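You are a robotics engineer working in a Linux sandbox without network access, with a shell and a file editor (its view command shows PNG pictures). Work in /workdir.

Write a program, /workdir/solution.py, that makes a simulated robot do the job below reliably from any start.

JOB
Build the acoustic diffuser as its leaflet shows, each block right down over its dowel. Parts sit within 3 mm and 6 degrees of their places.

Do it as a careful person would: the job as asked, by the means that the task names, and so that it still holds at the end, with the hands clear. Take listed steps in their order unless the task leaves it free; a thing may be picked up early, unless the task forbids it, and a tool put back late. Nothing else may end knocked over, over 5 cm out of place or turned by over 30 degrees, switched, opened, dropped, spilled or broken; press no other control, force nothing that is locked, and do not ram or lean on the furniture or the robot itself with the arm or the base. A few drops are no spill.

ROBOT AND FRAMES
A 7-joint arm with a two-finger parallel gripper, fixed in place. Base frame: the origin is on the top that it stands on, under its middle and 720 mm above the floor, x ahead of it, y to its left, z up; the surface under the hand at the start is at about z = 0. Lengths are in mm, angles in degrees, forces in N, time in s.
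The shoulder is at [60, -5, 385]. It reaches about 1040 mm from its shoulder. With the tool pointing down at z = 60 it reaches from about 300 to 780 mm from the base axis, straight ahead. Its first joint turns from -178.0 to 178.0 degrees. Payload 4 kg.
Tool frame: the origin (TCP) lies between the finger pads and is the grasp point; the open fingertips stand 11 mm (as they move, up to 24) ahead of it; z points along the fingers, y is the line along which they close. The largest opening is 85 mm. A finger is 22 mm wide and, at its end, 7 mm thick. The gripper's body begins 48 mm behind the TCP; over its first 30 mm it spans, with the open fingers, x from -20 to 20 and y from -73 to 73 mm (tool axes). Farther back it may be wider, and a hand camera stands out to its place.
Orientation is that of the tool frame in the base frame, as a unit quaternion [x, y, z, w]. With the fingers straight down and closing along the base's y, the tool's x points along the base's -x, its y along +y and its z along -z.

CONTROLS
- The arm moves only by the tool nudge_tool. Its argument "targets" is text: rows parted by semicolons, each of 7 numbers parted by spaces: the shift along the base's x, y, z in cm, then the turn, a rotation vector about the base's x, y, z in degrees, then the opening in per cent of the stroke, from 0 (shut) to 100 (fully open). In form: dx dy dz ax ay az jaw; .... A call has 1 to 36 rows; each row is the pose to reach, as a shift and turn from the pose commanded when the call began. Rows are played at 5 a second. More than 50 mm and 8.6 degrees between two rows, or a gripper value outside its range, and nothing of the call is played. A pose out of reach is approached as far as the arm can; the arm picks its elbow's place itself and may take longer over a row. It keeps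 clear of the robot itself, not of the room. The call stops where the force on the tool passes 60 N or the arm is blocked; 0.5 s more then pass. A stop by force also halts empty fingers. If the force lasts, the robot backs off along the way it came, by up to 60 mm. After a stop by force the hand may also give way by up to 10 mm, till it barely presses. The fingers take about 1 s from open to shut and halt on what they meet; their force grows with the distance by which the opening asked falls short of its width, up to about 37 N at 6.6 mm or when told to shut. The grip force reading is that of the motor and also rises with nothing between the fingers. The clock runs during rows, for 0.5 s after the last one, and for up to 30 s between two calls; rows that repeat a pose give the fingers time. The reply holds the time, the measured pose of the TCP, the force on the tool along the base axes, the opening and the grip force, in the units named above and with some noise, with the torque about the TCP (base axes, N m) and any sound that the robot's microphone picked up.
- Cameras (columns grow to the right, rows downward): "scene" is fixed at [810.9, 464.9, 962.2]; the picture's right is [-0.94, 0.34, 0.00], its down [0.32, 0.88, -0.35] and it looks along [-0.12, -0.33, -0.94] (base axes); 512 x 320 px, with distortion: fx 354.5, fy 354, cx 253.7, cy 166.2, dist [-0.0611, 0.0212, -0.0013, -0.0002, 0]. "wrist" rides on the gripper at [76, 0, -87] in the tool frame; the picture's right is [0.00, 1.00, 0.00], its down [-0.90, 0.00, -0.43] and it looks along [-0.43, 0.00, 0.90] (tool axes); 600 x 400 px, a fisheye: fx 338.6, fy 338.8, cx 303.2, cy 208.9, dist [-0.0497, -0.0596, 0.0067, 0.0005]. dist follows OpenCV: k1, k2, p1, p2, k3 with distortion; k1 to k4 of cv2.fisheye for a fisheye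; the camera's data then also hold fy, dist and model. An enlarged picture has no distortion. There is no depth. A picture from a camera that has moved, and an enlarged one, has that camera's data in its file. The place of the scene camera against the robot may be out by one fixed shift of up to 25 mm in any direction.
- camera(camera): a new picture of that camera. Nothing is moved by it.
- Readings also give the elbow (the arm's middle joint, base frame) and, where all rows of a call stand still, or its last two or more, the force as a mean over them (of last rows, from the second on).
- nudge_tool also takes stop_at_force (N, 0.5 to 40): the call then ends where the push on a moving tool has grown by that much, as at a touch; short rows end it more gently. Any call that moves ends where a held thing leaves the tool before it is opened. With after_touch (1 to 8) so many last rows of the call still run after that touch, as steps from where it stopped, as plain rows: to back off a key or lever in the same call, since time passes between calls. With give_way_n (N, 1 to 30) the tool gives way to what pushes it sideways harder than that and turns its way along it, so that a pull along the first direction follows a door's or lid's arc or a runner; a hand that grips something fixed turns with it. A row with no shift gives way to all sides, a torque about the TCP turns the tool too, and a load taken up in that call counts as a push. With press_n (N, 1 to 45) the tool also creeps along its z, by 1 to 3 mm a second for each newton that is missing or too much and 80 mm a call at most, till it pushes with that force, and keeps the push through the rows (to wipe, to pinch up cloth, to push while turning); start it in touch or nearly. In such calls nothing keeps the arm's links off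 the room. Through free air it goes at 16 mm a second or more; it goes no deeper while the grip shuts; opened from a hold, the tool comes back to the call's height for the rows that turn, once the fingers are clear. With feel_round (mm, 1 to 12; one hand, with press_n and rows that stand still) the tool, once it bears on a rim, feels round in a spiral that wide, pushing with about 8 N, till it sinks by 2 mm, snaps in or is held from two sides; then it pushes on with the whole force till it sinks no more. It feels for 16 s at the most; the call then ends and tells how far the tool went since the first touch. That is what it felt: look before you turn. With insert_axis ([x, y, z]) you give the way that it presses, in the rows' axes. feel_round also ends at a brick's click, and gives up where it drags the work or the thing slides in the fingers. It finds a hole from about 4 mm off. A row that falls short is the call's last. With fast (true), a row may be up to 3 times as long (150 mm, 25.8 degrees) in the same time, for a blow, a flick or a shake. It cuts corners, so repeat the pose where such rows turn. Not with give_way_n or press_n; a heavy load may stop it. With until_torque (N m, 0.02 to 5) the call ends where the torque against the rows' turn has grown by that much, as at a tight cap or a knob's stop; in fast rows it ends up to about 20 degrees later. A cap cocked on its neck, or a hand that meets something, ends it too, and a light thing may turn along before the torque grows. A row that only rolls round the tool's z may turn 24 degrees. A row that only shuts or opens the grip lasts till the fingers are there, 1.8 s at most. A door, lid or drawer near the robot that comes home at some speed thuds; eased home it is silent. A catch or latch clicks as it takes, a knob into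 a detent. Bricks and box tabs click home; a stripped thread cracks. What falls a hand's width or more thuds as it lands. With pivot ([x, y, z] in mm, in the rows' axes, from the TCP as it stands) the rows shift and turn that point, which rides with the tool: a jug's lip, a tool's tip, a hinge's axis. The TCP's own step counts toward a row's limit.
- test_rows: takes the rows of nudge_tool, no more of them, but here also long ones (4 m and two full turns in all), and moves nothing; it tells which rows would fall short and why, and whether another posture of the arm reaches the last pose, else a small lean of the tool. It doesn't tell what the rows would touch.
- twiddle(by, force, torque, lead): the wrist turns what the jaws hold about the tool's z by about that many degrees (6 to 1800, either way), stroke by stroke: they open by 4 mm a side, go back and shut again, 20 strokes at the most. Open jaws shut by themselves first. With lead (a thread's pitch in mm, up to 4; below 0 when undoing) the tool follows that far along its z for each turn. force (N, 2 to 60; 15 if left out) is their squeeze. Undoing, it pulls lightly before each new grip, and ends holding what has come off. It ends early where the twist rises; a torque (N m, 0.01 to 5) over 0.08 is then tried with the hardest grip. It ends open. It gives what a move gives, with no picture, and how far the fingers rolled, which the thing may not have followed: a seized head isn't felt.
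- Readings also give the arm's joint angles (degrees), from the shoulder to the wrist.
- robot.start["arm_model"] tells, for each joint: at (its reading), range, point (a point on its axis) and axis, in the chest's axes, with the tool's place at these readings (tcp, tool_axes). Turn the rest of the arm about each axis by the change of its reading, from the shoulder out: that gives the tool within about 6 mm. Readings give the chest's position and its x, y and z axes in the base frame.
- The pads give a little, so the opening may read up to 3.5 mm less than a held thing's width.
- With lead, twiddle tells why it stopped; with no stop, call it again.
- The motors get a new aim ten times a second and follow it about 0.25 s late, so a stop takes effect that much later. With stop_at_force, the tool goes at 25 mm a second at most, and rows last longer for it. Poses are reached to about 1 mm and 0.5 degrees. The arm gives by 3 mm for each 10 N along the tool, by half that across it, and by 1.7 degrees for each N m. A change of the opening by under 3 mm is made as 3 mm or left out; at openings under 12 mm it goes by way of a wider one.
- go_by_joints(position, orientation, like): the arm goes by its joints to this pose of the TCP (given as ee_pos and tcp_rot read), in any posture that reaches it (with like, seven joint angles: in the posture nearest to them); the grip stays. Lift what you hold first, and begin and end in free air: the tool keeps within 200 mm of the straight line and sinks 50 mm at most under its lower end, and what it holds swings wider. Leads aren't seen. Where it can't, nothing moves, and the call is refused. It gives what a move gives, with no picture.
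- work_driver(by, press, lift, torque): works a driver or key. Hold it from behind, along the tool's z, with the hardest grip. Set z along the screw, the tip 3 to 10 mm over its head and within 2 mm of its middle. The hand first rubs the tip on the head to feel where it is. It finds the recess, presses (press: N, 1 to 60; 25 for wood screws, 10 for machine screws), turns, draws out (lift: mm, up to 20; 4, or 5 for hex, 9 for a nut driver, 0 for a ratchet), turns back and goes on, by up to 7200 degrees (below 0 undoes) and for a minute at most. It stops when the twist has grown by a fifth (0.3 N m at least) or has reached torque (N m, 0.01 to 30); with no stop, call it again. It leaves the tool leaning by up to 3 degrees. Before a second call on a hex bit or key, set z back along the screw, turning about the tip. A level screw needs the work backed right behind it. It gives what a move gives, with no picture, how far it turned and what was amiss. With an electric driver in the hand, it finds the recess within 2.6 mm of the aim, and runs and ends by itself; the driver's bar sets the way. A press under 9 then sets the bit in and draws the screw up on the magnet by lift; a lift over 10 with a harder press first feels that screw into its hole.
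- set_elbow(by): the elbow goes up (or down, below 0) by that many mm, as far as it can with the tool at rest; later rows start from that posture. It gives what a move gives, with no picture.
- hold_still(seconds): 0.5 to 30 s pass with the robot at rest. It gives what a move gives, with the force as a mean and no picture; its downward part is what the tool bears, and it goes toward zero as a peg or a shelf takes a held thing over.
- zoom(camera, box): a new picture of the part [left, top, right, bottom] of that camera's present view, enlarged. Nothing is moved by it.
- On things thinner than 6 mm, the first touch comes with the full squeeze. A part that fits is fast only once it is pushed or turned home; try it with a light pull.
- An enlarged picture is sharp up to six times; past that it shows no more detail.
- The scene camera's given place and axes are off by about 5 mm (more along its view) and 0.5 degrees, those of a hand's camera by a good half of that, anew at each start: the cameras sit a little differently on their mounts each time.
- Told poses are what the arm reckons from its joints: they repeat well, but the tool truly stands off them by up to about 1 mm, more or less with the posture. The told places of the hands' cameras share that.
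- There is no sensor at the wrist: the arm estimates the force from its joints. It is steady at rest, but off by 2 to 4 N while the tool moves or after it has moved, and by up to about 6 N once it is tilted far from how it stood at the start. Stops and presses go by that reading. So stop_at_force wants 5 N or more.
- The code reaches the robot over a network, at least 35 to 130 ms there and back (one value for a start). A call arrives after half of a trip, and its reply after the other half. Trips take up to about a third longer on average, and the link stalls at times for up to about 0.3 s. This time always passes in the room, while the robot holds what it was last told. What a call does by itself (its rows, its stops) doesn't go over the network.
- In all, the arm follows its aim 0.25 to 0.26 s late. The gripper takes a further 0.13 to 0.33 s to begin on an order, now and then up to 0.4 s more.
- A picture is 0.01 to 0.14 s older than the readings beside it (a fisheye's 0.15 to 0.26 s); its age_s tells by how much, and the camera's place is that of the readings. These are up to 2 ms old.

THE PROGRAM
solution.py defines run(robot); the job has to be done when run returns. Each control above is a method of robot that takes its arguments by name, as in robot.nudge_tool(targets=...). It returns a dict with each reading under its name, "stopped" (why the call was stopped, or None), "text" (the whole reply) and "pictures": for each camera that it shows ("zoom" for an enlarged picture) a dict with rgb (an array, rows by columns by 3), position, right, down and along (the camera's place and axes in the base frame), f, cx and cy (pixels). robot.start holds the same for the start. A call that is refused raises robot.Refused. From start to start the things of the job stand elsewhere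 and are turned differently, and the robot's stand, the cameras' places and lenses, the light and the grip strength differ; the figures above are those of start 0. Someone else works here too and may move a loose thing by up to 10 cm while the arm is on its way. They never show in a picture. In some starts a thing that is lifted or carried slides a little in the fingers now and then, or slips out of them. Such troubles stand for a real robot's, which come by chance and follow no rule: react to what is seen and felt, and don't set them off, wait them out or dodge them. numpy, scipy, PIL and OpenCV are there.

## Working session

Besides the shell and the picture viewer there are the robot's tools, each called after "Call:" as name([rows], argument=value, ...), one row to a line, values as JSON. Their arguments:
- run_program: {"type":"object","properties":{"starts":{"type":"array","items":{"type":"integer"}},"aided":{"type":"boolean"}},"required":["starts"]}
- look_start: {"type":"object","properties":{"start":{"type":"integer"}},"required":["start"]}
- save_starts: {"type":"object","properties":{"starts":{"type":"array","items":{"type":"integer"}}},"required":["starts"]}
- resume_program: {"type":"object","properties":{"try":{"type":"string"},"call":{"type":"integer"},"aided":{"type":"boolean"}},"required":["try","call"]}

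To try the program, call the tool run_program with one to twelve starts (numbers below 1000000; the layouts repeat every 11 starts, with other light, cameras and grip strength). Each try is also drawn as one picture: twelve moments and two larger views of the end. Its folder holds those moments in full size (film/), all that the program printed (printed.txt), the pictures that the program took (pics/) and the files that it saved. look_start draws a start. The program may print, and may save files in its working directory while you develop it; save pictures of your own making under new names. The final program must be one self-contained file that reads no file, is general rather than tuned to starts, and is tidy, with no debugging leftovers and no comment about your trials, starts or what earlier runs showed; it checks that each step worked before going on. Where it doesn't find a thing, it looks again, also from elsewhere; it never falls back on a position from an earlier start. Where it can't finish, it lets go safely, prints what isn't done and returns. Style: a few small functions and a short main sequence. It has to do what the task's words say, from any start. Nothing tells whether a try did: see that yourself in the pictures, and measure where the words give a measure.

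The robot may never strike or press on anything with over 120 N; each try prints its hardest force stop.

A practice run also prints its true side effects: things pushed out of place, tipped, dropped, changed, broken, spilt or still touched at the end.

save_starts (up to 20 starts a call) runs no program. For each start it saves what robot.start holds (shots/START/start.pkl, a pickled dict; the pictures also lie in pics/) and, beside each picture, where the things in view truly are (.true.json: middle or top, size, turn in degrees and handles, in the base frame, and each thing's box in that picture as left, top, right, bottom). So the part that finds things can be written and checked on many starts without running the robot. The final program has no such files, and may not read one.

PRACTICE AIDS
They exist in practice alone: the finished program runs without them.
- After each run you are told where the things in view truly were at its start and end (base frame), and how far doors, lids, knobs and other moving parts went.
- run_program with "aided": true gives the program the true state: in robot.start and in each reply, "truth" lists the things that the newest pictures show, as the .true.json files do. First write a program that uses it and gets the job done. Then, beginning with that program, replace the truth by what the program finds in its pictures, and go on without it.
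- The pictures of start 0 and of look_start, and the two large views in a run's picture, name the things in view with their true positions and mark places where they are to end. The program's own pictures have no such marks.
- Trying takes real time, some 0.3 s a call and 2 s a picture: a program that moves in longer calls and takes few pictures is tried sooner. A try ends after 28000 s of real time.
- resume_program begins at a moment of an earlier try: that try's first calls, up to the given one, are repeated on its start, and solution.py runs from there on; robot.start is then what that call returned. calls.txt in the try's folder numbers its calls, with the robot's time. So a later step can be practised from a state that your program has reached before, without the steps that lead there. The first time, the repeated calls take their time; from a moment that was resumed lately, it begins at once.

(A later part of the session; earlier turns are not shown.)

```bash
cd /workdir && cat src/a_head.py src/c_arm.py src/e_plan.py
```

```text
"""Build the acoustic diffuser: read the leaflet's plan, then set each block over its dowel.

Things are found by colour and measured by fitting their edges in enlarged pictures.
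Lengths are in mm, angles in degrees and forces in N; poses are 4 x 4 matrices.
"""
import contextlib
import copy
import itertools
from functools import cache, cached_property

import cv2
import numpy as np
from scipy import ndimage
from scipy.optimize import least_squares
from scipy.spatial.transform import Rotation

# The kit. The kinds of block are listed in the order of the leaflet's steps.
HEIGHTS = {"short": 30.0, "low": 55.0, "medium": 80.0, "tall": 105.0}
SIDE, PITCH, ROUNDING = 38.0, 39.0, 0.8
FLOOR, RIM, DOWEL_TOP = 20.0, 28.0, 34.0
CELLS = [(column, row) for row in range(3) for column in range(4)]

# The robot.
SHOULDER = np.array([60.0, 0.0, 385.0])
UPPER_ARM, FOREARM, HAND = 421.0, 314.0, 310.0
WIDE_OPEN = 85.0
LEANS = (0, 8, 15, 20, 25, 30, 35)
LOOKOUT, CARRY = 330.0, 145.0

# How far a fit may leave its first guess: shifts along, then turns about, the thing's own axes.
ON_TABLE = (10, 10, 1.0, 0.3, 0.3, 10)
FALLEN = (3, 3, 3, 1, 1, 1)
ANYHOW = (10, 10, 10, 10, 10, 10)
FREE = (10, 10, 10, 3, 3, 10)

UP = np.array([0.0, 0.0, 1.0])


class Trouble(Exception):
    """A step did not work out."""


# ---------------------------------------------------------------- geometry

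def pose(position=(0, 0, 0), turn=(0, 0, 0)):
    """A pose from a position and either a rotation vector or a rotation matrix."""
    matrix = np.eye(4)
    matrix[:3, :3] = turn if np.ndim(turn) == 2 else cv2.Rodrigues(np.radians(turn))[0]
    matrix[:3, 3] = position
    return matrix


def spin(angle):
    return pose(turn=(0, 0, angle))


def about(centre, turn):
    """The motion that turns everything about a point."""
    return pose(centre, turn) @ pose(-centre)


def raised(place, by):
    return pose((0, 0, by)) @ place


def settled(place):
    """The pose in which a thing on the table comes to rest: upright, if it is near that."""
    return pose(place[:3, 3] * (1, 1, 0), (0, 0, bearing(place[:, 0]))) if place[2, 2] > 0.8 else place


def turn_of(matrix):
    return Rotation.from_matrix(matrix[:3, :3]).as_rotvec(degrees=True)


def apply(matrix, points):
    return np.atleast_2d(points) @ matrix[..., :3, :3].swapaxes(-1, -2) + matrix[..., None, :3, 3]


def unit(vectors):
    return vectors / (np.linalg.norm(vectors, axis=-1, keepdims=True) + 1e-12)


def wrap(angle, period=360.0):
    return (angle + period / 2) % period - period / 2


def bearing(vector):
    return np.degrees(np.arctan2(vector[1], vector[0]))


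def towards(angle):
    return spin(angle)[:3, 0]


def apart(a, b):
    """The horizontal distance between two poses."""
    return np.linalg.norm(a[:2, 3] - b[:2, 3])


def lattice(*axes):
    return np.array(list(itertools.product(*axes)), float)


def span(reach, step):
    return np.arange(-reach, reach + step / 2, step)


def box(low, high):
    """A solid box, as the matrix that maps the cube from -1 to 1 onto it."""
    return pose(np.add(low, high) / 2, np.diag(np.abs(np.subtract(high, low)) / 2))


def corners(boxes):
    return apply(boxes, lattice((-1, 1), (-1, 1), (-1, 1))).reshape(-1, 3)


def grown(boxes, by):
    boxes = boxes.copy()
    boxes[:, :3, :3] *= 1 + by / np.linalg.norm(boxes[:, :3, :3], axis=1, keepdims=True)
    return boxes


def hidden(points, eye, boxes):
    """For each point, whether a box stands between it and the eye."""
    inverse = np.linalg.inv(boxes)
    start = apply(inverse, points)
    way = apply(inverse, eye) - start + 1e-9
    near, far = (-1 - start) / way, (1 - start) / way
    enter, leave = np.minimum(near, far).max(-1), np.maximum(near, far).min(-1)
    return ((leave > np.maximum(enter, 0)) & (enter < 1)).any(0)


def gap(these, those, most=25.0):
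    """The least separation between two sets of boxes, up to the most that matters; below 0 where they overlap."""
    sizes = np.abs(these[:, None, :3, :3]).sum(-1) + np.abs(those[:, :3, :3]).sum(-1)
    near = np.nonzero((np.abs(these[:, None, :3, 3] - those[:, :3, 3]) - sizes).max(-1) < most)
    a, b = these[near[0], :3].swapaxes(1, 2), those[near[1], :3].swapaxes(1, 2)
    crossed = np.cross(a[:, :3, None], b[:, None, :3]).reshape(-1, 9, 3)
    axes = unit(np.concatenate([a[:, :3], b[:, :3], crossed + 1e-6], axis=1))
    along = np.abs(axes @ np.concatenate([a[:, 3:] - b[:, 3:], a[:, :3], b[:, :3]], axis=1).swapaxes(1, 2))
    return (along[..., 0] - along[..., 1:].sum(-1)).max(-1).min(initial=most)


# ---------------------------------------------------------------- shapes

def edge(start, end, face_a, face_b, rounding=ROUNDING, step=3.0):
    """Samples along an edge: place, direction, the normals of its two faces, and its rounding."""
    length = np.linalg.norm(np.subtract(end, start))
    way = np.subtract(end, start) / length
    places = start + np.linspace(1.5, length - 1.5, int(length / step))[:, None] * way
    return np.hstack([places, np.tile([*way, *face_a, *face_b, rounding], (len(places), 1))])


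def ring(x, y, z, side, facing=UP, **options):
    """The four edges of a level rectangle; their side faces look out (side 1), in (-1) or are none (0)."""
    points = np.array([(x[0], y[0], z), (x[1], y[0], z), (x[1], y[1], z), (x[0], y[1], z)], float)
    return [edge(a, b, facing, side * unit(np.cross(b - a, UP)) if side else facing, **options)
            for a, b in zip(points, np.roll(points, -1, axis=0))]


def cell_centre(cell):
    """A dowel's foot in the board's frame, whose -y side bears the label."""
    return np.array([(cell[0] - 1.5) * PITCH, (cell[1] - 1) * PITCH + 8, FLOOR])


def block_shape(height):
    """Solids and edges of a block; its origin is the mouth of its hole."""
    half = SIDE / 2
    sides = (-half, half)
    edges = ring(sides, sides, height, 1, step=2) + ring(sides, sides, 0, 1, -UP, step=2)
    edges += [edge((x, y, 0), (x, y, height), (x / half, 0, 0), (0, y / half, 0)) for x in sides for y in sides]
    return np.array([box((-half, -half, 0), (half, half, height))]), np.vstack(edges)


def board_shape():
    """A tray with twelve dowels and, on its -y side, a ledge that bears the label."""
    x, y = 92.2, 80.7
    solids = [box((-x, -y, 0), (x, y, FLOOR))]
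    solids += [box((left, 16 - y, FLOOR), (left + 14, y, RIM)) for left in (-x, x - 14)]
    solids += [box((-x, front, FLOOR), (x, front + 14, RIM)) for front in (16 - y, y - 14)]
    edges = ring((-x, x), (16 - y, y), RIM, 1, step=4) + ring((14 - x, x - 14), (30 - y, y - 14), RIM, -1, step=4)
    edges += [line for i, line in enumerate(ring((-x, x), (-y, 15 - y), FLOOR, 1, step=4)) if i != 2]
    for cell in CELLS:
        foot = cell_centre(cell)
        solids.append(box(foot - (4, 4, 0), foot + (4, 4, DOWEL_TOP - FLOOR)))
        edges += [[*(foot + 2.5 * towards(angle) + (DOWEL_TOP - FLOOR + 0.01) * UP), *towards(angle + 90), *UP, *UP, 0]
                  for angle in range(0, 360, 45)]
    return np.array(solids), np.vstack(edges)


SHEET = pose((0, -96.0, 4.0), (60, 0, 0))
PLAN = SHEET @ pose((127.0, 64.0, 0), np.diag((0.64, 0.64, 0)))


def leaflet_shape():
    """A sheet that leans on a stand; the plan on it is the board, drawn smaller."""
    solids = [SHEET @ box((-210, 0, -4), (210, 302, 0)), box((-170, -15, 0), (170, 97, 130))]
    lines = ring((-210, 210), (0, 302), 0, 0, rounding=0, step=8)
    drawn = ring((-92.5, 92.5), (-81, 81), 0, 0, rounding=0, step=6)
    drawn += [edge((x, -50, 0), (x, 66, 0), UP, UP, 0, 6) for x in span(78, PITCH)]
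    drawn += [edge((-78, y, 0), (78, y, 0), UP, UP, 0, 6) for y in span(58.5, PITCH) + 8]
    edges = np.vstack(lines + drawn)
    count = sum(map(len, lines))
    edges[:count, :3], edges[count:, :3] = apply(SHEET, edges[:count, :3]), apply(PLAN, edges[count:, :3])
    edges[:, 3:12] = (edges[:, 3:12].reshape(-1, 3) @ SHEET[:3, :3].T).reshape(-1, 9)
    return np.array(solids), edges


SHAPES = {"board": board_shape(), "leaflet": leaflet_shape(),
          **{kind: block_shape(height) for kind, height in HEIGHTS.items()}}
TABLE = np.array([box((-2000, -2000, -50), (2000, 2000, 0))])


def fingertip(opening):
    """How far the fingertips stand ahead of the TCP."""
    return np.sqrt(57.5 ** 2 - (opening / 2 - 5.7) ** 2) - 33


@cache
def finger_boxes(opening):
    pad, tip = opening / 2, fingertip(opening)
    parts = [((-11, pad, tip - 38), (11, pad + 7.5, tip)), ((-9, pad, tip - 38), (9, pad + 15, tip - 8)),
             ((-15, pad, tip - 58), (15, pad + 32, tip - 37)),
             ((-20, 2 + 0.62 * pad, -85), (20, 60 + 0.3 * pad, tip - 52))]
    return np.array([box(np.multiply(low, (1, side, 1)), np.multiply(high, (1, side, 1)))
                     for low, high in parts for side in (-1, 1)] + [box((-32, -42, -85), (32, 42, -61))])


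WRIST_BOXES = np.array([box((-39, -42, -145), (39, 42, -75)), box((-56, -24, -130), (-30, 24, -80)),
                        box((30, -16, -120), (98, 16, -80)), box((0, -47, -190), (80, 47, -145)),
                        box((-47, -47, -355), (47, 47, -135))])


class Thing:
    """A board, leaflet or block at a pose in the base frame; faith is the evidence for which end has the hole."""

    def __init__(self, kind, place):
        self.kind, self.pose, self.faith = kind, place, 0.0
        self.solids, self.edges = SHAPES[kind]

    def at(self, place):
        """A copy of the thing at another pose."""
        twin = copy.copy(self)
        twin.pose = place
        return twin

    def attach(self, kind, position):
        """Make an upright block part of this thing's shape."""
        solids, edges = SHAPES[kind]
        self.solids = np.concatenate([self.solids, pose(position) @ solids])
        self.edges = np.vstack([self.edges, edges + np.pad(position, (0, 10))])

    @property
    def boxes(self):
        return self.pose @ self.solids

    @property
    def middle(self):
        return self.boxes[0, :3, 3]

    @property
    def standing(self):
        """Whether it stands upright on the table."""
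        return self.pose[2, 2] > 0.996 and abs(self.pose[2, 3]) < 6


def boxes_of(things):
    return np.concatenate([thing.boxes for thing in things] + [np.empty((0, 4, 4))])


# ---------------------------------------------------------------- the arm

def tool_pose(position, heading, lean):
    """The fingers point down, leaning towards the heading, which is also the camera's side."""
    return pose(position) @ spin(heading) @ pose(turn=(0, -lean, 0)) @ pose(turn=(180, 0, 0))


def stance(tool):
    """A tool pose's heading and lean."""
    heading = bearing(tool[:3, 1]) + 90
    return heading, np.degrees(np.arctan2(tool[:3, 2] @ towards(heading), -tool[2, 2]))


def backed(tool, by):
    """The tool, drawn back as steeply upward as the fingers allow."""
    return pose(by * unit(UP - tool[2, 1] * tool[:3, 1])) @ tool


def azimuth(position):
    return bearing(position[:2] - SHOULDER[:2])


def roll(tool):
    """The heading as seen from the shoulder; the last joint stands at about this angle."""
    return wrap(stance(tool)[0] - azimuth(tool[:3, 3]))


def wrist_and_elbow(tool):
    wrist = tool[:3, 3] - HAND * tool[:3, 2]
    line, length = unit(wrist - SHOULDER), np.linalg.norm(wrist - SHOULDER)
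    along = min((UPPER_ARM ** 2 - FOREARM ** 2 + length ** 2) / (2 * length), UPPER_ARM)
    return wrist, SHOULDER + along * line + np.sqrt(UPPER_ARM ** 2 - along ** 2) * unit(UP - line[2] * line)


def reach_margin(tool):
    """About how many mm the pose lies within the arm's easy reach."""
    wrist, elbow = wrist_and_elbow(tool)
    stretch = np.linalg.norm(wrist - SHOULDER)
    bend = np.degrees(np.arccos(unit(wrist - elbow) @ tool[:3, 2]))
    return min(722 - stretch, stretch - 280, 4 * (112 - bend))


def within_reach(tool):
    """The pose, drawn towards the middle of the arm's range as far as is needed."""
    outward = towards(azimuth(tool[:3, 3]))
    sign = np.sign(480 - (wrist_and_elbow(tool)[0] - SHOULDER) @ outward)
    for _ in range(80):
        if reach_margin(tool) > 0:
            break
        tool = pose(5 * sign * outward) @ tool
    return tool


def forearm_box(tool):
    wrist, elbow = wrist_and_elbow(tool)
    way = unit(elbow - wrist)
    side = unit(np.cross(way, UP + 1e-3))
    return pose(wrist, np.column_stack([side, np.cross(way, side), way])) @ box((-50, -50, 0), (50, 50, FOREARM))[None]


def arm_boxes(tool, opening):
    return np.concatenate([tool @ finger_boxes(opening), tool @ WRIST_BOXES, forearm_box(tool)])


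def straight(start, end, step):
    """Poses along a straight line, at most one step and one row's turn apart."""
    shift, turn = end[:3, 3] - start[:3, 3], turn_of(end @ np.linalg.inv(start))
    count = int(max(np.linalg.norm(shift) / step, np.linalg.norm(turn) / 8)) + 1
    return [pose(start[:3, 3] + t * shift, pose(turn=t * turn)[:3, :3] @ start[:3, :3])
            for t in np.arange(1, count + 1) / count]


def swing(start, end, last_joint):
    """Poses on an arc round the base, along which the last joint unwinds and the arm stays within reach."""
    a, b = (np.array([azimuth(tool[:3, 3]), roll(tool), stance(tool)[1],
                      np.linalg.norm(tool[:2, 3] - SHOULDER[:2]), tool[2, 3]]) for tool in (start, end))
    a[1] = last_joint + wrap(a[1] - last_joint)
    around, rolled, leant, out, up = b - a
    count = int(max(np.hypot(around + rolled, leant) / 7, np.linalg.norm([14 * around, out, up]) / 35)) + 1
    return [within_reach(tool_pose(SHOULDER * (1, 1, 0) + out * towards(around) + up * UP, around + rolled, leant))
            for around, rolled, leant, out, up in np.linspace(a, b, count + 1)[1:]]


class Arm:
    """The robot's controls, in terms of poses in the base frame."""

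    def __init__(self, robot):
        self.robot, self.lens = robot, robot.start["pictures"]["wrist"]
        self.jaw, self.aim, self.mount = robot.start["opening"], None, np.eye(4)
        self.take(robot.start)
        self.camera = np.linalg.inv(self.pose) @ Picture(self.lens).told

    def take(self, reply):
        """Note a reply's readings. The aim is kept within the play that the arm leaves around it."""
        self.pose = pose(reply["ee_pos"], Rotation.from_quat(reply["tcp_rot"]).as_matrix())
        self.opening, self.elbow, self.stopped = reply["opening"], reply["elbow"], reply["stopped"]
        _, _, upper_arm, _, forearm, wrist, self.last_joint = reply["joint angles"]
        self.twisted = abs(upper_arm) > 90 or abs(forearm) > 90 or wrist < -10
        aim = self.pose if self.aim is None else self.aim
        turn = pose(turn=turn_of(aim @ np.linalg.inv(self.pose)).clip(-0.35, 0.35))
        self.aim = pose(self.pose[:3, 3] + (aim - self.pose)[:3, 3].clip(-0.8, 0.8), (turn @ self.pose)[:3, :3])

    def follow(self, poses, **options):
        """Play the poses as rows; tells whether the last one was reached without a stop."""
        for first in range(0, len(poses), 36):
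            batch = poses[first:first + 36]
            rows = [[*(row - self.aim)[:3, 3] / 10, *turn_of(row @ np.linalg.inv(self.aim)), min(self.jaw / 0.85, 100)]
                    for row in batch]
            text = "; ".join(" ".join(f"{value:.4f}" for value in row) for row in rows)
            try:
                reply = self.robot.nudge_tool(targets=text, **options)
            except self.robot.Refused as refusal:
                raise Trouble("a move was refused") from refusal
            self.aim = batch[-1]
            self.take(reply)
            miss = np.linalg.inv(batch[-1]) @ self.pose
            if self.stopped or np.linalg.norm(miss[:3, 3]) > 8 or np.linalg.norm(turn_of(miss)) > 4:
                return False
        return True

    def glide(self, *targets, step=40.0, **options):
        """Go through the targets on straight lines and come to rest."""
        legs = [straight(start, end, step) for start, end in zip([self.aim, *targets], targets)]
        return self.follow([*itertools.chain(*legs), targets[-1]], **options)

    def untwist(self):
        """Rise high above everything and there take up the plain posture, elbow up and wrist unrolled."""
        self.glide(within_reach(raised(self.aim, 450 - self.aim[2, 3])))
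        around = azimuth(self.aim[:3, 3])
        goal = tool_pose(SHOULDER * (1, 1, 0) + 480 * towards(around) + 450 * UP, around, 15)
        with contextlib.suppress(self.robot.Refused):
            self.take(self.robot.go_by_joints(position=goal[:3, 3].tolist(), like=[around, 30, 0, 70, 0, 70, 0],
                                              orientation=Rotation.from_matrix(goal[:3, :3]).as_quat().tolist()))

    def lift_elbow(self):
        """Raise the elbow if it has sunk towards the things on the table."""
        room = min(wrist_and_elbow(self.pose)[1][2], 520) - self.elbow[2]
        if room > 30:
            with contextlib.suppress(self.robot.Refused):
                self.take(self.robot.set_elbow(by=room))

    def grip(self, opening):
        self.jaw = opening
        self.follow([self.aim])

    def look(self, points=None):
        """An enlarged picture from the hand camera that takes in the points, or else all that it can."""
        wide = lattice((-9, 9), (-9, 9), [1])
        local = unit(wide if points is None else apply(np.linalg.inv(self.pose @ self.camera), points))
        pixels = (self.lens["cx"], self.lens["cy"]) + self.lens["f"] * np.arccos(local[:, 2:]) * unit(local[:, :2])
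        rows, columns = self.lens["rgb"].shape[:2]
        limits = np.array([(columns - rows) / 2, 0]), np.array([(columns + rows) / 2, rows])
        low, high = (pixels.min(0) - 8).clip(limits[0], limits[1] - 100), pixels.max(0) + 8
        high = high.clip(low + 100, limits[1])
        data = self.robot.zoom(camera="wrist", box=[int(v) for v in (*low, *high)])["pictures"]["zoom"]
        return Picture(data, self.mount, grown(self.pose @ finger_boxes(self.opening), 1.5))


# ---------------------------------------------------------------- planning

def pinch(place, lean, width=SIDE, short_by=0.0):
    """The tool's pose that closes along a place's y, with the fingertips just past its origin."""
    deeper = max(0, 7.5 - 11 * abs(np.sin(np.radians(lean)))) - short_by
    return place @ tool_pose((0, 0, 0), 0, lean) @ pose((0, 0, deeper - fingertip(width)))


def grasp(kind, lean, inset=12.0, short_by=0.0):
    """A grasp across a block, near the end that it comes from, as the tool's pose in the block's frame."""
    return pinch(pose((HEIGHTS[kind] - inset if abs(lean) <= 90 else inset) * UP), lean, SIDE, short_by)


def fitting_grasps(kind):
    """Grasps by the head, with which a block can be set between its neighbours; each comes after its worth."""
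    return [(0, grasp(kind, lean)) for lean in LEANS]


def rough_grasps(kind, short_bys=(0, 10)):
    """Grasps from all sides, deep or shallow, across the block or from end to end; each comes after its worth."""
    height, grasps = HEIGHTS[kind], []
    for lean, short_by in itertools.product(range(-180, 180, 15), short_bys):
        grasps.append((-0.7 * short_by, grasp(kind, lean, 12, short_by)))
        if 45 <= abs(lean) <= 135 and height > SIDE:
            grasps.append((2 - 0.7 * short_by, grasp(kind, lean, height / 2, short_by)))
        if 0 <= lean < 90 and height < WIDE_OPEN:
            middles = [pose(height / 2 * UP, (turn, 0, 0)) for turn in (-90, 90)]
            grasps += [(-height / 5 - 0.7 * short_by, pinch(middle, lean, height, short_by)) for middle in middles]
    return grasps


def width_of(block, grip):
    return HEIGHTS[block.kind] if abs(grip[2, 1]) > 0.7 else SIDE


def opening_for(block, grip):
    return min(width_of(block, grip) + 10, WIDE_OPEN)


def wrist_allows(tool):
    lean = stance(tool)[1]
    return -50 < lean < 65 and abs(tool[2, 1]) < 0.75 and abs(roll(tool)) + 0.6 * max(lean - 15, 0) < 150


def comfort(bench, block, place, grip):
    """How well the arm can come down to the block at this place; minus infinity if not, or through unknown space."""
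    tool = place @ grip
    if not wrist_allows(tool):
        return -np.inf
    column, slant = [backed(tool, by) for by in (0, 20, 45, 80, 130)], np.degrees(np.arccos(-tool[2, 2].clip(-1, 1)))
    astray = np.linalg.norm((wrist_and_elbow(tool)[0] - [bench.board.middle, *bench.homes])[:, :2], axis=1).min()
    if (slant > 37 and astray > 170) or min(reach_margin(column[0]), reach_margin(column[-1])) < 0:
        return -np.inf
    hand = np.concatenate([finger_boxes(opening_for(block, grip)), WRIST_BOXES])
    room = gap(np.concatenate([*(stage @ hand for stage in column), forearm_box(tool)]), bench.obstacles(block))
    failures = sum(apart(tool, bad) < 20 and np.abs(tool - bad)[:3, :3].max() < 0.3 for bad in bench.shunned)
    return -np.inf if room < 1.5 else -40 / room - 0.1 * slant - 0.01 * abs(roll(tool)) - 20 * failures


def best_turn(bench, block, place, grip):
    """Of a block's four like poses at a place, the one that is easiest on the arm, after that ease."""
    turned = [place @ spin(angle) for angle in range(0, 360, 90)]
    return max(((comfort(bench, block, twin, grip), twin) for twin in turned), key=lambda entry: entry[0])


def best_goal(bench, block, goals, grip):
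    """Of goals that come after their worth, the best one for this grasp: its merit, index and pose."""
    best = (-np.inf, None, None)
    for index, (worth, goal) in sorted(enumerate(goals), key=lambda entry: -entry[1][0]):
        if worth > best[0]:
            ease, place = best_turn(bench, block, goal, grip)
            best = max(best, (worth + ease, index, place), key=lambda entry: entry[0])
    return best


def best_move(bench, blocks, grasps, goals):
    """The block, turned to suit, the grasp and the goal's index that make the best move, or None."""
    moves = []
    for block, (worth, grip) in itertools.product(blocks, grasps):
        ease, place = best_turn(bench, block, block.pose, grip)
        if np.isfinite(ease):
            merit, index, _ = best_goal(bench, block, goals, grip)
            moves.append((worth + ease + merit, block, place, grip, index))
    merit, block, place, grip, index = max(moves, key=lambda entry: entry[0], default=(-np.inf, *[None] * 4))
    if not np.isfinite(merit):
        return None
    block.pose = place
    return block, grip, index


def resting_poses(block, spots, tilt):
    """The block's poses on the table, at each spot and turned every way, with its axis so far from upright."""
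    for spot, turn in itertools.product(spots, range(0, 360 if tilt % 180 else 90, 30)):
        place = pose(spot, (0, 0, azimuth(spot) + turn)) @ pose(turn=(0, tilt, 0)) @ pose(-block.solids[0, :3, 3])
        yield raised(place, -corners(place @ block.solids)[:, 2].min())


def rests(bench, block, shy_of):
    """Poses to leave the block in, each after its worth: the fewer and easier the moves on to upright, the better.

    A squat block may be left leaning on an edge, from which it settles upright.
    """
    def eases(place, grasps):
        return [worth + best_turn(bench, block, place, grip)[0] for worth, grip in grasps]

    spots, others = bench.free_spots(block, shy_of), boxes_of(bench.besides(block))
    fitting, rough = fitting_grasps(block.kind)[:3], rough_grasps(block.kind, [0])
    found = [(tilt, place) for tilt in ((0, 30, 90, 180) if HEIGHTS[block.kind] < SIDE else (0, 90, 180))
             for place in resting_poses(block, spots, tilt) if gap(place @ block.solids, others) > 12]
    if not found:
        return []
    worth = np.array([max(-60, *eases(settled(place), fitting)) - tilt / 2 if tilt < 45 else -np.inf
                      for tilt, place in found])
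    ease = np.array([eases(place, rough) for _, place in found])
    for _ in range(4):
        worth = np.maximum(worth, (ease + (ease + worth[:, None]).max(0)).max(1) - 70)
    return [(value, place) for value, (_, place) in zip(worth, found)]


def vantages(centre, last_joint):
    """Poses that look down on a place with the hand turned three ways, then from all round it."""
    side = 1 if last_joint > 0 else -1
    spots = [(centre, turn * side) for turn in (100, 0, -100)]
    spots += [(centre + reach * towards(azimuth(centre) + side * around), side * turn)
              for reach, shift in ((170, 0), (300, 45))
              for around, turn in ((-90 + shift, -45), (180 + shift, 0), (90 + shift, 45), (shift, 0))]
    return [within_reach(tool_pose(spot * (1, 1, 0) + LOOKOUT * UP, azimuth(spot) + turn, 28)) for spot, turn in spots]


def close_vantages(target, camera, obstacles):
    """Three poses, as far apart as may be, from which the hand camera has a free, slanting view of the target."""
    views, slants_and_leans = [], ((42, 48), (30, 36), (15, 28), (-15, 3), (-30, -12))
    for turn, (slant, lean) in itertools.product(range(-120, 121, 30), slants_and_leans):
        heading = azimuth(target) + turn
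        eye = target * (1, 1, 0) + 420 * UP - 390 * np.tan(np.radians(slant)) * towards(heading)
        tool = tool_pose(eye, heading, lean) @ pose(-camera[:3, 3])
        bent = (unit(np.subtract(*wrist_and_elbow(tool))) - tool[:3, 2]) @ towards(azimuth(target)) > 0.15
        if bent and wrist_allows(tool) and reach_margin(tool) > 10 and gap(arm_boxes(tool, WIDE_OPEN), obstacles) > 20:
            views.append((eye, tool, 1 - 0.8 * hidden(target, eye, obstacles)[0]))

    def spread(three):
        eyes, _, clear = zip(*three)
        return np.linalg.norm(np.cross(eyes[1] - eyes[0], eyes[2] - eyes[0])) * np.prod(clear)

    return [tool for _, tool, _ in max(itertools.combinations(views, 3), key=spread, default=views)]


def route(arm, goal, load, obstacles):
    """Up, round the base and down to the goal, at the lowest height that clears everything."""
    def solids(tool):
        return np.concatenate([arm_boxes(tool, arm.opening), tool @ load])

    for height in range(int(CARRY), 400, 40):
        start, end = (within_reach(raised(tool, max(0, height - corners(solids(tool))[:, 2].min())))
                      for tool in (arm.aim, goal))
        arc = swing(start, end, arm.last_joint)
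        if all(gap(solids(tool), obstacles) > 15 for tool in arc):
            return [start, *arc, goal]
    raise Trouble("no free way for the arm")
```

```bash
cd /workdir && cat src/b_vision.py src/d_bench.py
```

```text
# ---------------------------------------------------------------- pictures

class Picture:
    """An enlarged (pinhole) picture, with the parts of the hand that stand in its view."""

    def __init__(self, data, mount=np.eye(4), hand=np.empty((0, 4, 4))):
        self.rgb = np.float32(data["rgb"])
        self.focus, self.centre = data["f"], np.array([data["cx"], data["cy"]])
        axes = Rotation.from_matrix(np.column_stack([data["right"], data["down"], data["along"]]))
        self.told = pose(data["position"], axes.as_matrix())
        self.pose, self.hand = self.told @ mount, hand

    @property
    def eye(self):
        return self.pose[:3, 3]

    def project(self, points):
        local = (points - self.eye) @ self.pose[:3, :3]
        return self.centre + self.focus * local[..., :2] / np.maximum(local[..., 2:], 1e-3)

    def rays(self, pixels):
        return np.insert((pixels - self.centre) / self.focus, 2, 1, axis=-1) @ self.pose[:3, :3].T

    def shows(self, points, boxes):
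        pixels = self.project(points)
        inside = ((pixels > 3) & (pixels < np.array(self.rgb.shape[1::-1]) - 4)).all(-1)
        return inside & ~hidden(points, self.eye, np.concatenate([self.hand, boxes]))

    def read(self, layer, points):
        """A layer's values where the points are seen; 0 outside the picture."""
        pixels = np.float32(self.project(points).reshape(-1, points.shape[-2], 2)).clip(-9, 9999)
        return cv2.remap(layer, pixels, None, cv2.INTER_NEAREST).reshape(points.shape[:-1] + layer.shape[2:])

    def silhouette(self, boxes):
        """A mask of what the boxes cover."""
        mask = np.zeros(self.rgb.shape[:2], np.float32)
        for solid in boxes:
            cv2.fillConvexPoly(mask, cv2.convexHull(np.int32(self.project(corners(solid)).clip(-9999, 9999))), 1)
        return mask

    def scale(self, point):
        """Pixels to the mm at a point."""
        return self.focus / np.linalg.norm(point - self.eye)

    @cached_property
    def smooth(self):
        return cv2.GaussianBlur(self.rgb, (0, 0), 0.7)

    @cached_property
    def slopes(self):
        """The products xx, xy and yy of the colour gradient, levelled so that faint edges count too."""
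        dx, dy = (cv2.Sobel(self.smooth, -1, *order) / 8 for order in ((1, 0), (0, 1)))
        products = np.dstack([(dx * dx).sum(2), (dx * dy).sum(2), (dy * dy).sum(2)])
        return products / (products[..., :1] + products[..., 2:] + 60)

    @cached_property
    def colours(self):
        """Masks of the kit's colours, judged against the picture's own greys."""
        log = np.log(self.smooth + 4)
        red, yellow, light = log[..., 0] - log[..., 1], log[..., 1] - log[..., 2], log.mean(2)
        grey = (np.abs(red - 0.05) < 0.13) & (np.abs(yellow - 0.08) < 0.16) & (light > np.log(60))
        red, yellow, light = (layer - np.median(layer[grey] if grey.any() else layer) for layer in (red, yellow, light))
        glaring = (self.smooth[..., 0] > 245) & (yellow > 0.15) & (red < 0.3)
        wood = ((red > 0.07) & (yellow > 0.16) & (yellow > 1.45 * red) & (red < 0.4)) | glaring
        warm = (red > 0.12) & ~wood
        orange = warm & (red > 0.3) & (yellow + 0.45 * light > 0.3)
        label = warm & (red > 0.25) & (yellow < 0.45 * red)
        masks = {"short": wood, "low": red < -0.3, "medium": orange, "label": label,
                 "tall": warm & ~orange & ~label & (light < -0.05),
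                 "grey": (np.abs(red) < 0.1) & (np.abs(yellow) < 0.17) & (light > -1)}
        masks["block"] = np.any([masks[kind] for kind in HEIGHTS], axis=0)
        return {name: np.float32(mask) for name, mask in masks.items()}


# ---------------------------------------------------------------- fitting

def outline(thing, picture, others):
    """The thing's edge samples that face the camera: points, normals in the picture, weights, and which are seen."""
    places, ways, face_a, face_b, rounding = np.split(thing.edges, (3, 6, 9, 12), axis=1)
    eye = apply(np.linalg.inv(thing.pose), picture.eye)
    sight = unit(eye - places)
    facing = np.array([(face_a * sight).sum(1), (face_b * sight).sum(1)])
    crease = facing.min(0) > 0
    sideways = unit(np.cross(ways, sight))
    sideways *= np.sign((sideways * (face_a + face_b)).sum(1, keepdims=True))
    bulge = np.where(crease[:, None], unit(face_a + face_b), sideways)
    front = (facing.max(0) > 0.02) & ~hidden(places, eye, grown(thing.solids, -0.5))
    points = apply(thing.pose, (places + rounding * (bulge - face_a - face_b))[front])
    along = unit(picture.project(points + 0.1 * ways[front] @ thing.pose[:3, :3].T) - picture.project(points))
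    weights = np.where(crease & (rounding[:, 0] > 0), 0.4, 1.0)[front]
    seen = picture.shows(points, grown(boxes_of(others), -0.3))
    return points[seen], along[seen][:, ::-1] * (1, -1), weights[seen], seen


def nearest_edges(picture, pixels, normals, reach):
    """How far along its normal each pixel lies from a colour edge, and whether there is one."""
    steps = span(reach + 1, 0.5)
    lines = pixels[:, None] + steps[:, None] * normals[:, None]
    beside = normals[:, None, ::-1] * (1, -1)
    profile = sum(cv2.remap(picture.smooth, np.float32(lines + shift * beside), None, cv2.INTER_CUBIC,
                            borderMode=cv2.BORDER_REPLICATE) for shift in (-2, -1, 0, 1, 2)) / 5
    slope = np.linalg.norm(profile[:, 2:] - profile[:, :-2], axis=2)
    before, here, after = slope[:, :-2], slope[:, 1:-1], slope[:, 2:]
    merit = np.where((here > before) & (here >= after), here * np.exp(-(steps[2:-2] / reach) ** 2), 0)
    best = np.arange(len(pixels)), merit.argmax(1)
    fraction = 0.25 * (before[best] - after[best]) / (before[best] - 2 * here[best] + after[best] - 1e-9)
    return steps[2:-2][best[1]] + fraction.clip(-0.5, 0.5), merit[best] > 3


def search(thing, pictures, others, places, shifts, step):
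    """Each of the places, shifted so that the thing's edges lie on the pictures'; the best comes first."""
    layers = [cv2.GaussianBlur(picture.slopes, (0, 0), max(0.5, 0.4 * step * picture.scale(thing.middle)))
              for picture in pictures]
    found = []
    for place in places:
        merits, count = np.zeros(len(shifts)), 10
        for picture, slopes in zip(pictures, layers):
            points, normals, _, _ = outline(thing.at(place), picture, others)
            if len(points):
                nx, ny = normals.T
                across = np.column_stack([nx * nx - 0.3 * ny * ny, 2.6 * nx * ny, ny * ny - 0.3 * nx * nx])
                merits += picture.read(slopes, points + shifts[:, None]).reshape(len(shifts), -1) @ across.ravel()
                count += len(points)
        found.append((merits.max() / np.sqrt(count), pose(shifts[merits.argmax()]) @ place))
    return [place for _, place in sorted(found, key=lambda entry: -entry[0])]


def edge_errors(thing, picture, others, reach):
    """For each edge sample: how it moves with the thing's pose, its offset, a pixel's size there, and its weight."""
    points, normals, weights, seen = outline(thing, picture, others)
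    if len(points) < 12:
        return np.empty((0, 9)), 0.0
    pixels = picture.project(points)
    offsets, found = nearest_edges(picture, pixels, normals, reach)
    size = (points - picture.eye) @ picture.pose[:3, 2] / picture.focus
    tilt = ((pixels - picture.centre) * normals).sum(1) / picture.focus
    pull = np.column_stack([normals, -tilt]) @ picture.pose[:3, :3].T @ thing.pose[:3, :3]
    twist = np.radians(np.cross(apply(np.linalg.inv(thing.pose), points), pull))
    return np.column_stack([pull, twist, offsets, size, found * weights]), seen.mean()


def refine(thing, pictures, others, slack):
    """Fit the thing's pose to the pictures' edges; gives the shares of its edges that match and that are seen."""
    guess, stiffness = thing.pose, 1 / np.square(slack)
    for reach in (5, 4, 3, 2.5, 2.5):
        errors, seen = zip(*(edge_errors(thing, picture, others, reach) for picture in pictures))
        if not any(seen):
            return 0.0, 0.0
        slopes, (offsets, size, weights) = np.vstack(errors)[:, :6], np.vstack(errors)[:, 6:].T
        drift = np.linalg.inv(guess) @ thing.pose
        drift, change = np.r_[drift[:3, 3], turn_of(drift)], np.zeros(6)
        for softness in (reach / 2, reach / 4, reach / 5):
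            misfit = offsets - slopes @ change / size
            trust = weights / (0.2 + 0.1 * size ** 2) / (1 + (misfit / softness) ** 2) ** 2
            change = np.linalg.solve((slopes.T * trust) @ slopes + np.diag(stiffness),
                                     (slopes.T * trust) @ (offsets * size) - stiffness * drift)
        thing.pose = thing.pose @ pose(change[:3], change[3:])
    return np.mean((weights > 0) & (np.abs(misfit) < 0.7 + 0.2 / size)), sum(seen)


def settle(thing, picture, others, reach, angle, step=1.5):
    """Fit a thing that rests within reach and angle of its pose, at about the same height and tilt."""
    radius = np.linalg.norm((corners(thing.boxes[0]) - thing.middle)[:, :2], axis=1).max()
    places = [about(thing.middle, turn * UP) @ thing.pose
              for turn in span(angle, angle / np.ceil(np.radians(angle) * radius / step / 1.5))]
    found = search(thing, [picture], others, places, lattice(span(reach, step), span(reach, step), [0]), step)[0]
    fits = [(*refine(trial, [picture], others, ON_TABLE if thing.standing else FALLEN), trial.pose)
            for trial in (thing.at(found), thing.at(thing.pose))]
    match, seen, thing.pose = max(fits, key=lambda entry: entry[0] * np.sqrt(entry[1]))
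    return match, seen


def fit_held(block, tool, picture, others):
    """Fit a block that may have slid or swung between the pads; gives the share of its edges that match."""
    pads, closing, fits = apply(tool, 15 * UP)[0], np.abs(tool[:3, 1] @ block.pose[:3, :3]), []
    for angles, reach, aside, step, bonus in (([0], 2.5, 2, 0.5, 0.04), (span(14, 2), 16, 1, 1.0, 0)):
        places = [about(pads, angle * tool[:3, 1]) @ block.pose for angle in angles]
        shifts = lattice(span(reach, step), span(aside, step), span(reach, step)) @ tool[:3, :3].T
        for place in search(block, [picture], others, places, shifts, step)[:4]:
            trial = block.at(place)
            match = refine(trial, [picture], others, np.r_[5 - 4 * closing, 0.5 + 2.5 * closing])[0]
            into_pad = (trial.middle - block.middle) @ tool[:3, 1]
            doubt = 8 / (1 + len(outline(trial, picture, others)[0])) + (into_pad / 6) ** 2
            fits.append((match + bonus - doubt, match, trial.pose))
        if match > 0.92:
            break
    _, match, block.pose = max(fits, key=lambda entry: entry[0])
    return match


def colour_match(block, picture, others):
    """How far the block's faces show its colour, and its surroundings do not."""
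    solid = block.boxes[0]
    faces = apply(solid, np.vstack([np.roll(lattice(span(0.6, 0.6), span(0.6, 0.6), (-1, 1)), axis, 1)
                                    for axis in range(3)]))
    around, boxes, mask = corners(grown(block.boxes, 5)), boxes_of([block, *others]), picture.colours[block.kind]
    inside, outside = picture.shows(faces, grown(boxes, -0.5)), picture.shows(around, boxes)
    return (picture.read(mask, faces) @ inside / max(inside.sum(), 4)
            - 0.5 * picture.read(mask, around) @ outside / max(outside.sum(), 2))


def hole_evidence(block, picture, others):
    """Above 0 if the end face in view bears out which end has the hole, below 0 if it tells against that."""
    end = np.sign(block.pose[:3, 2] @ (picture.eye - block.middle))
    face = apply(block.pose, lattice(span(13, 1), span(13, 1), [HEIGHTS[block.kind] * (end > 0)]))
    facing = end * block.pose[:3, 2] @ unit(picture.eye - face.mean(0))
    if facing < 0.25 or not picture.shows(face, boxes_of(others)).all():
        return 0.0
    light = cv2.blur(np.log(picture.read(picture.smooth, face).sum(1) + 12).reshape(27, 27), (4, 4))
    beside = np.min([light[:11, 8:19], light[16:, 8:19], light[8:19, :11], light[8:19, 16:]], axis=0)
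    depth = (beside - light[8:19, 8:19]).max()
    return end * (facing ** 2 if depth < 0.18 else -3 * min(depth, 0.5))


# ---------------------------------------------------------------- finding

def ground(centre, reach, step):
    """A grid of points on the table, as rows by columns by 3."""
    x, y = np.meshgrid(span(reach, step) + centre[0], span(reach, step) + centre[1])
    return np.dstack([x, y, np.zeros_like(x)])


def stencil(points, weights, step):
    """A filter kernel that sums a ground map at the given points."""
    cells = np.rint(points[:, :2] / step).astype(int)
    reach = np.abs(cells).max()
    kernel = np.zeros((2 * reach + 1, 2 * reach + 1), np.float32)
    np.add.at(kernel, (cells[:, 1] + reach, cells[:, 0] + reach), weights)
    return kernel


def guess_board(picture, centre, reach):
    """The pose, up to a half turn, of the best board-sized patch of wood on the grey table, and its merit."""
    step = 4.0
    grid, colours = ground(centre, reach + 150, step), picture.colours
    solid = np.minimum(*(picture.read(colours["block"] + colours["label"], grid + z * UP) for z in (2, FLOOR)))
    wood = picture.read(colours["short"], grid + RIM * UP)
    points = lattice(span(112, step), span(100, step), [0])
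    beyond = (np.abs(points[:, :2]) - (92.5, 81)).max(1)
    inner, rim, outer = beyond < 0, (beyond < 0) & (beyond > -24), beyond > 2
    found = []
    for angle in range(0, 180, 4):
        turned = apply(spin(angle), points)
        merit = cv2.filter2D(solid, -1, stencil(turned, 0.5 * inner / inner.sum() - outer / outer.sum(), step))
        merit += cv2.filter2D(wood, -1, stencil(turned, 0.5 * rim / rim.sum(), step))
        found.append((merit.max(), pose(grid.reshape(-1, 3)[merit.argmax()], (0, 0, angle))))
    return max(found, key=lambda entry: entry[0])


def find_board(board, picture, others, centre):
    """The pose of the board within some 250 mm of the centre, or None."""
    guess = guess_board(picture, centre, 150)[1]
    trials = [board.at(guess @ spin(flip)) for flip in (0, 180)]
    match, seen, trial = max(((*settle(trial, picture, others, 12, 6, 2.0), trial) for trial in trials),
                             key=lambda entry: entry[0])
    return trial.pose if match > 0.75 and seen > 0.35 else None


def guess_blocks(picture, kind, centre):
    """Places where an upright block of this kind would fill its colour's patch."""
    grid, height = ground(centre, 540, 3.0), HEIGHTS[kind]
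    filled = np.min([picture.read(picture.colours[name], grid + z * UP)
                     for name, z in (("block", 3), (kind, 0.6 * height), (kind, height - 1))], axis=0)
    merit = cv2.GaussianBlur(filled, (0, 0), 3.5) - 0.6 * cv2.blur(filled, (35, 35))
    peaks = (merit == cv2.dilate(merit, np.ones((9, 9)))) & (merit > 0.42)
    return grid[peaks][np.argsort(-merit[peaks])][:12]


def block_merit(block, picture, others, reach, angle):
    """Fit a block; gives how well the picture bears it out (0 to 1), or None if too little of it is seen."""
    allowance = 0 if block.standing else 0.35
    match, seen = settle(block, picture, others, reach, angle)
    return min(match, colour_match(block, picture, others) + allowance) if seen > 0.5 else None


def guess_fallen(pictures, kind, known, lookalike, centre, reach):
    """Places where the pictures agree on a well-lit face of this kind's colour that no known thing accounts for.

    In front of the boxes that look alike, only a face that is brighter than they are counts.
    """
    centre, total, views = centre * (1, 1, 0), 0, 0.7
    grid = np.stack([ground(centre, reach, 4.0) + z * UP for z in range(30, 150, 8)])
    for picture in pictures:
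        size = picture.scale(centre)
        clear = 1 - picture.silhouette(np.concatenate([picture.hand, grown(known, 3)]))
        lit = picture.smooth.sum(2) * picture.colours[kind] * clear
        hole, core = (cv2.getStructuringElement(cv2.MORPH_ELLIPSE, (int(mm * size) | 1,) * 2) for mm in (13, 18))
        lit = np.where(picture.silhouette(grown(lookalike, 3)), 0.7 * lit, cv2.morphologyEx(lit, cv2.MORPH_CLOSE, hole))
        faces = cv2.GaussianBlur(cv2.erode(lit, core), (0, 0), HEIGHTS[kind] / 5 * size)
        total = total + picture.read(faces - cv2.GaussianBlur(faces, (0, 0), HEIGHTS[kind] * size), grid)
        views = views + picture.read(clear, grid)
    merit = total / views * np.exp(-np.sum(((grid - centre) / (reach, reach, 220)) ** 2, axis=-1))
    peaks = (merit == ndimage.maximum_filter(merit, (15, 11, 11))) & (merit > 0.3 * merit.max())
    return grid[peaks][np.argsort(-merit[peaks])]


def fit_fallen(kind, face, pictures, others):
    """The block, lying any way, that best fits the pictures below this face, after how well each bears it out."""
    block = Thing(kind, pose(face - (0, 0, 19 + HEIGHTS[kind] / 2)))
    turns = [Rotation.from_euler("ZYZ", (yaw, tilt, spun), degrees=True).as_rotvec(degrees=True)
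             for tilt in range(0, 91, 15) for spun in range(0, 90, 15)
             for yaw in np.arange(0, 360, 15 / np.sin(np.radians(tilt + 1)))]
    sketch = block.at(block.pose)
    sketch.edges = block.edges[::4]
    places = search(sketch, pictures, [], [about(block.middle, turn) @ block.pose for turn in turns],
                    lattice(span(15, 3), span(15, 3), span(12, 4)), 4)
    fits = []
    for place in places[:10]:
        nearby = [about(block.at(place).middle, turn) @ place for turn in lattice(*[span(6, 6)] * 3)]
        trial = block.at(search(sketch.at(place), pictures, [], nearby, lattice(*[span(4, 2)] * 3), 2)[0])
        for _ in range(2):
            match, seen = refine(trial, pictures, others, ANYHOW)
        fits.append((match * min(seen / 1.5, 1), trial))
    block = max(fits, key=lambda entry: entry[0])[1]
    matches, seen = np.transpose([refine(block.at(block.pose), [picture], others, FALLEN) for picture in pictures])
    return matches @ seen / max(seen.sum(), 1.5), block


def plan_points(cells, x=(0,), y=(0,)):
    """Points of the plan's cells in the leaflet's frame."""
    return apply(PLAN, np.array([cell_centre(cell) + offset for cell in cells for offset in lattice(x, y, [0])]))


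def find_leaflet(picture, others):
    """The leaflet, found by laying its plan over the picture's colours with each teal patch as each cell, or None."""
    colours = picture.colours
    labels, count = ndimage.label(cv2.erode(colours["low"], np.ones((3, 3))))
    if not count:
        return None
    patches = np.array(ndimage.center_of_mass(labels > 0, labels, range(1, count + 1)))[:, ::-1]
    rays, cells = picture.rays(patches)[:40], plan_points(CELLS)
    spots = picture.eye + rays[:, None] * ((cells[:, 2] - picture.eye[2]) / rays[:, 2:])[..., None]
    frame = apply(PLAN, np.vstack([lattice((-85, 85), span(70, 35), [0]), lattice(span(40, 40), (-58, 74), [0])]))
    margin = apply(PLAN, np.vstack([lattice((-102, 102), span(70, 35), [0]), lattice(span(60, 30), [-90], [0])]))
    found = []
    for angle in range(0, 360, 3):
        origins = (spots - apply(spin(angle), cells)).reshape(-1, 1, 3)
        merit = sum(picture.read(colours[name], origins + apply(spin(angle), points)).mean(1)
                    for name, points in (("short", frame), ("grey", margin)))
        merit += sum(picture.read(colours[kind], origins + apply(spin(angle), cells)).sum(1).clip(0, 3) / 6
                     for kind in HEIGHTS)
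        merit *= (picture.eye - origins[:, 0]) @ towards(angle - 90) > 0
        found.append((merit.max(), pose(origins[merit.argmax(), 0], (0, 0, angle))))
    leaflet = Thing("leaflet", max(found, key=lambda entry: entry[0])[1])
    match, seen = settle(leaflet, picture, others, 16, 9, 2.0)
    return leaflet if match > 0.75 and seen > 0.45 else None


def plan_votes(leaflet, picture, others):
    """For each cell of the plan and each kind of block, the share of the cell seen in that kind's colour."""
    points = apply(leaflet.pose, plan_points(CELLS, span(10, 10), span(10, 10)))
    seen = picture.shows(points, grown(boxes_of(others), 3))
    return np.array([(picture.read(picture.colours[kind], points) * seen).reshape(len(CELLS), -1).mean(1)
                     for kind in HEIGHTS]).T


def fit_mount(sightings):
    """The hand camera's true pose in its told one that makes views of the board agree, and their misfit."""
    points = corners(SHAPES["board"][0][:1])
    seen = [apply(np.linalg.inv(picture.pose) @ board.pose, points) for picture, board in sightings]
    first = sightings[0][1].pose

    def misfits(x):
        mount, board = pose(x[:3], x[3:6]), pose((first[0, 3] + x[6], first[1, 3] + x[7], x[8]), x[9:])
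        placed = apply(board @ spin(bearing(first[:, 0])), points)
        errors = [apply(picture.told @ mount, local) - placed for (picture, _), local in zip(sightings, seen)]
        return np.r_[np.ravel(errors) / 1.5, x / (4, 4, 4, 0.5, 0.5, 0.5, 100, 100, 0.3, 0.1, 0.1, 100)]

    fit = least_squares(misfits, np.zeros(12), loss="soft_l1")
    return pose(fit.x[:3], fit.x[3:6]), 1.5 * np.abs(fit.fun[:-12]).max()


# ---------------------------------------------------------------- what stands where

class Bench:
    """What is known of the things on the table, kept up to date from the hand camera's pictures."""

    def __init__(self, board):
        self.board, self.board_found = board, True
        self.leaflet = self.held = self.mishap = None
        self.placed, self.loose, self.homes, self.shunned, self.searched = {}, [], [], [], []
        self.votes = np.zeros((len(CELLS), len(HEIGHTS)))

    def besides(self, *things):
        known = (self.board if self.board_found else None, self.leaflet, self.held, *self.loose)
        return [thing for thing in known if thing and thing not in things]

    def obstacles(self, *things):
        return np.concatenate([boxes_of(self.besides(self.held, *things)), TABLE])

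    def plan(self):
        """The kind of block for each cell, or None while the leaflet's plan is in doubt."""
        second, first = np.sort(self.votes)[:, -2:].T
        kinds = [list(HEIGHTS)[index] for index in self.votes.argmax(1)]
        sure = (first > 2 * second + 0.5).all() and all(kinds.count(kind) == 3 for kind in HEIGHTS)
        return dict(zip(CELLS, kinds)) if sure else None

    def seat(self, cell):
        return self.board.pose @ pose(cell_centre(cell))

    def every(self, kind):
        """All known things of a kind, be they loose, held or in their places."""
        return ([thing for thing in self.besides() if thing.kind == kind]
                + [Thing(kind, self.seat(cell)) for cell in self.placed if self.placed[cell] == kind])

    def lacks(self, kind):
        return len(self.every(kind)) < 3

    def complete(self):
        return self.board_found and self.leaflet and self.plan() and not any(map(self.lacks, HEIGHTS))

    def free_cells(self, kind):
        return [cell for cell, wanted in self.plan().items() if wanted == kind and cell not in self.placed]

    def on_board(self):
        """The loose blocks that lie on the board."""
        above = self.board.pose @ box((-80, -66, 0), (80, 70, 300))[None]
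        return [block for block in self.loose if gap(block.boxes, above) < 0]

    def admit(self, block):
        """Count a loose block as placed if it sits right down in a free cell of its kind; tells whether it does."""
        for cell in self.free_cells(block.kind):
            error = np.linalg.inv(self.seat(cell)) @ block.pose
            if np.abs(error[:3, 3]).max() < 2.8 and error[2, 2] > 0.998 and abs(wrap(bearing(error[:, 0]), 90)) < 4:
                self.loose.remove(block)
                self.placed[cell] = block.kind
                self.board.attach(block.kind, cell_centre(cell))
                return True
        return False

    def lose(self, block):
        """Forget a block that may now lie any way near where it was."""
        self.loose = [other for other in self.loose if other is not block]
        self.mishap = block.middle

    def track_board(self, picture):
        """Follow the board; tells whether this picture gives its pose."""
        others = self.besides(self.board)
        trial = self.board.at(self.board.pose)
        match, seen = settle(trial, picture, others, 4, 2, 1.0)
        if match > 0.6 and seen > 0.2:
            place = trial.pose
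        elif self.board_found and seen <= 0.2:
            return False
        else:
            place = find_board(self.board, picture, others, self.board.middle)
        self.board_found = place is not None
        if self.board_found:
            self.board.pose = place
        return self.board_found

    def track_leaflet(self, picture):
        others = self.besides(self.leaflet)
        if self.leaflet:
            match, seen = settle(self.leaflet.at(self.leaflet.pose), picture, others, 4, 2, 2.0)
            if match < 0.5 and seen > 0.3:
                self.leaflet = None
        self.leaflet = self.leaflet or find_leaflet(picture, others)
        if self.leaflet and not self.plan():
            self.votes += plan_votes(self.leaflet, picture, others)

    def check_ends(self, block, picture):
        """Turn the block's pose over if the pictures show its hole at the other end."""
        block.faith = min(block.faith, 1) + hole_evidence(block, picture, self.besides(block))
        if block.faith < 0:
            block.pose, block.faith = block.pose @ pose(HEIGHTS[block.kind] * UP, (180, 0, 0)), -block.faith

    def track_blocks(self, picture):
        """Follow the loose blocks and forget those that are gone; gives the ones that do not look as they should."""
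        doubted = []
        for block in list(self.loose):
            others = self.besides(block)
            for reach, angle, needed in ((5, 6, 0.6), (21, 45, 0.7)):
                trial = block.at(block.pose)
                merit = block_merit(trial, picture, others, reach, angle)
                if merit is None:
                    break
                if merit > needed:
                    block.pose = trial.pose
                    self.check_ends(block, picture)
                    break
            else:
                doubted.append(block)
                if colour_match(block, picture, others) < 0.45:
                    self.loose.remove(block)
        return doubted

    def find_standing(self, picture, kind):
        for spot in guess_blocks(picture, kind, self.board.middle):
            block, others = Thing(kind, pose(spot)), self.besides()
            if self.lacks(kind) and gap(block.boxes, boxes_of(others)) > -15:
                merit = block_merit(block, picture, others, 12, 45)
                if merit is not None and merit > 0.7 and gap(block.boxes, boxes_of(others)) > -4:
                    self.loose.append(block)
                    self.homes.append(block.pose[:3, 3] * (1, 1, 0))

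    def find_seated(self, picture):
        """Count in the missing blocks that a close picture of the board shows sitting in their cells."""
        for cell, kind in self.plan().items():
            if cell not in self.placed and self.lacks(kind):
                block, others = Thing(kind, self.seat(cell)), self.besides()
                match, seen = refine(block, [picture], others, FALLEN)
                if match > 0.78 and seen > 0.5 and colour_match(block, picture, others) > 0.35:
                    self.loose.append(block)
                    self.admit(block)

    def suspects(self, pictures, kind, centre, reach):
        """Where a lost block may lie; the likeliest places that were searched least come first."""
        known, lookalike = self.every(kind) + self.every("leaflet"), self.every("board") if kind == "short" else []
        faces = guess_fallen(pictures, kind, boxes_of(known), boxes_of(lookalike), centre, reach)[:6]
        return sorted(faces, key=lambda face: sum(np.linalg.norm((face - old)[:2]) < 25 for old in self.searched))[:2]

    def find_fallen(self, pictures, kind, centre):
        """Add the block, lying any way or over a dowel, that close pictures from several sides show near the centre."""
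        for face in self.suspects(pictures, kind, centre, 40):
            merit, block = fit_fallen(kind, face, pictures, self.besides())
            if merit > 0.73 and gap(block.boxes, self.obstacles()) > FLOOR - DOWEL_TOP - 3:
                block.pose = settled(block.pose) if block.standing else block.pose
                self.loose.append(block)
                for picture in pictures:
                    self.check_ends(block, picture)
                return self.plan() and self.admit(block)

    def observe(self, picture):
        """Bring everything up to date; gives the loose blocks that are in doubt."""
        self.track_leaflet(picture)
        self.track_board(picture)
        doubted = self.track_blocks(picture)
        for kind in filter(self.lacks, HEIGHTS):
            if self.mishap is None:
                self.find_standing(picture, kind)
        return doubted

    def free_spots(self, block, shy_of):
        """The roomiest places, handy for the arm, among and between those where blocks have stood."""
        obstacles = np.concatenate([boxes_of(self.besides(block)), grown(boxes_of(shy_of), 70)])
        column = box((-20, -20, 0), (20, 20, 100))
        spots, chosen = [(a + b) / 2 for a, b in itertools.combinations_with_replacement(self.homes, 2)], []
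        room = [gap(pose(spot) @ column[None], obstacles, 60) for spot in spots]
        for index in np.argsort(0.15 * np.abs(np.linalg.norm(spots, axis=1) - 550) - room):
            if room[index] > 15 and all(np.linalg.norm(spots[index] - other) > 50 for other in chosen):
                chosen.append(spots[index])
        return chosen[:5]
```

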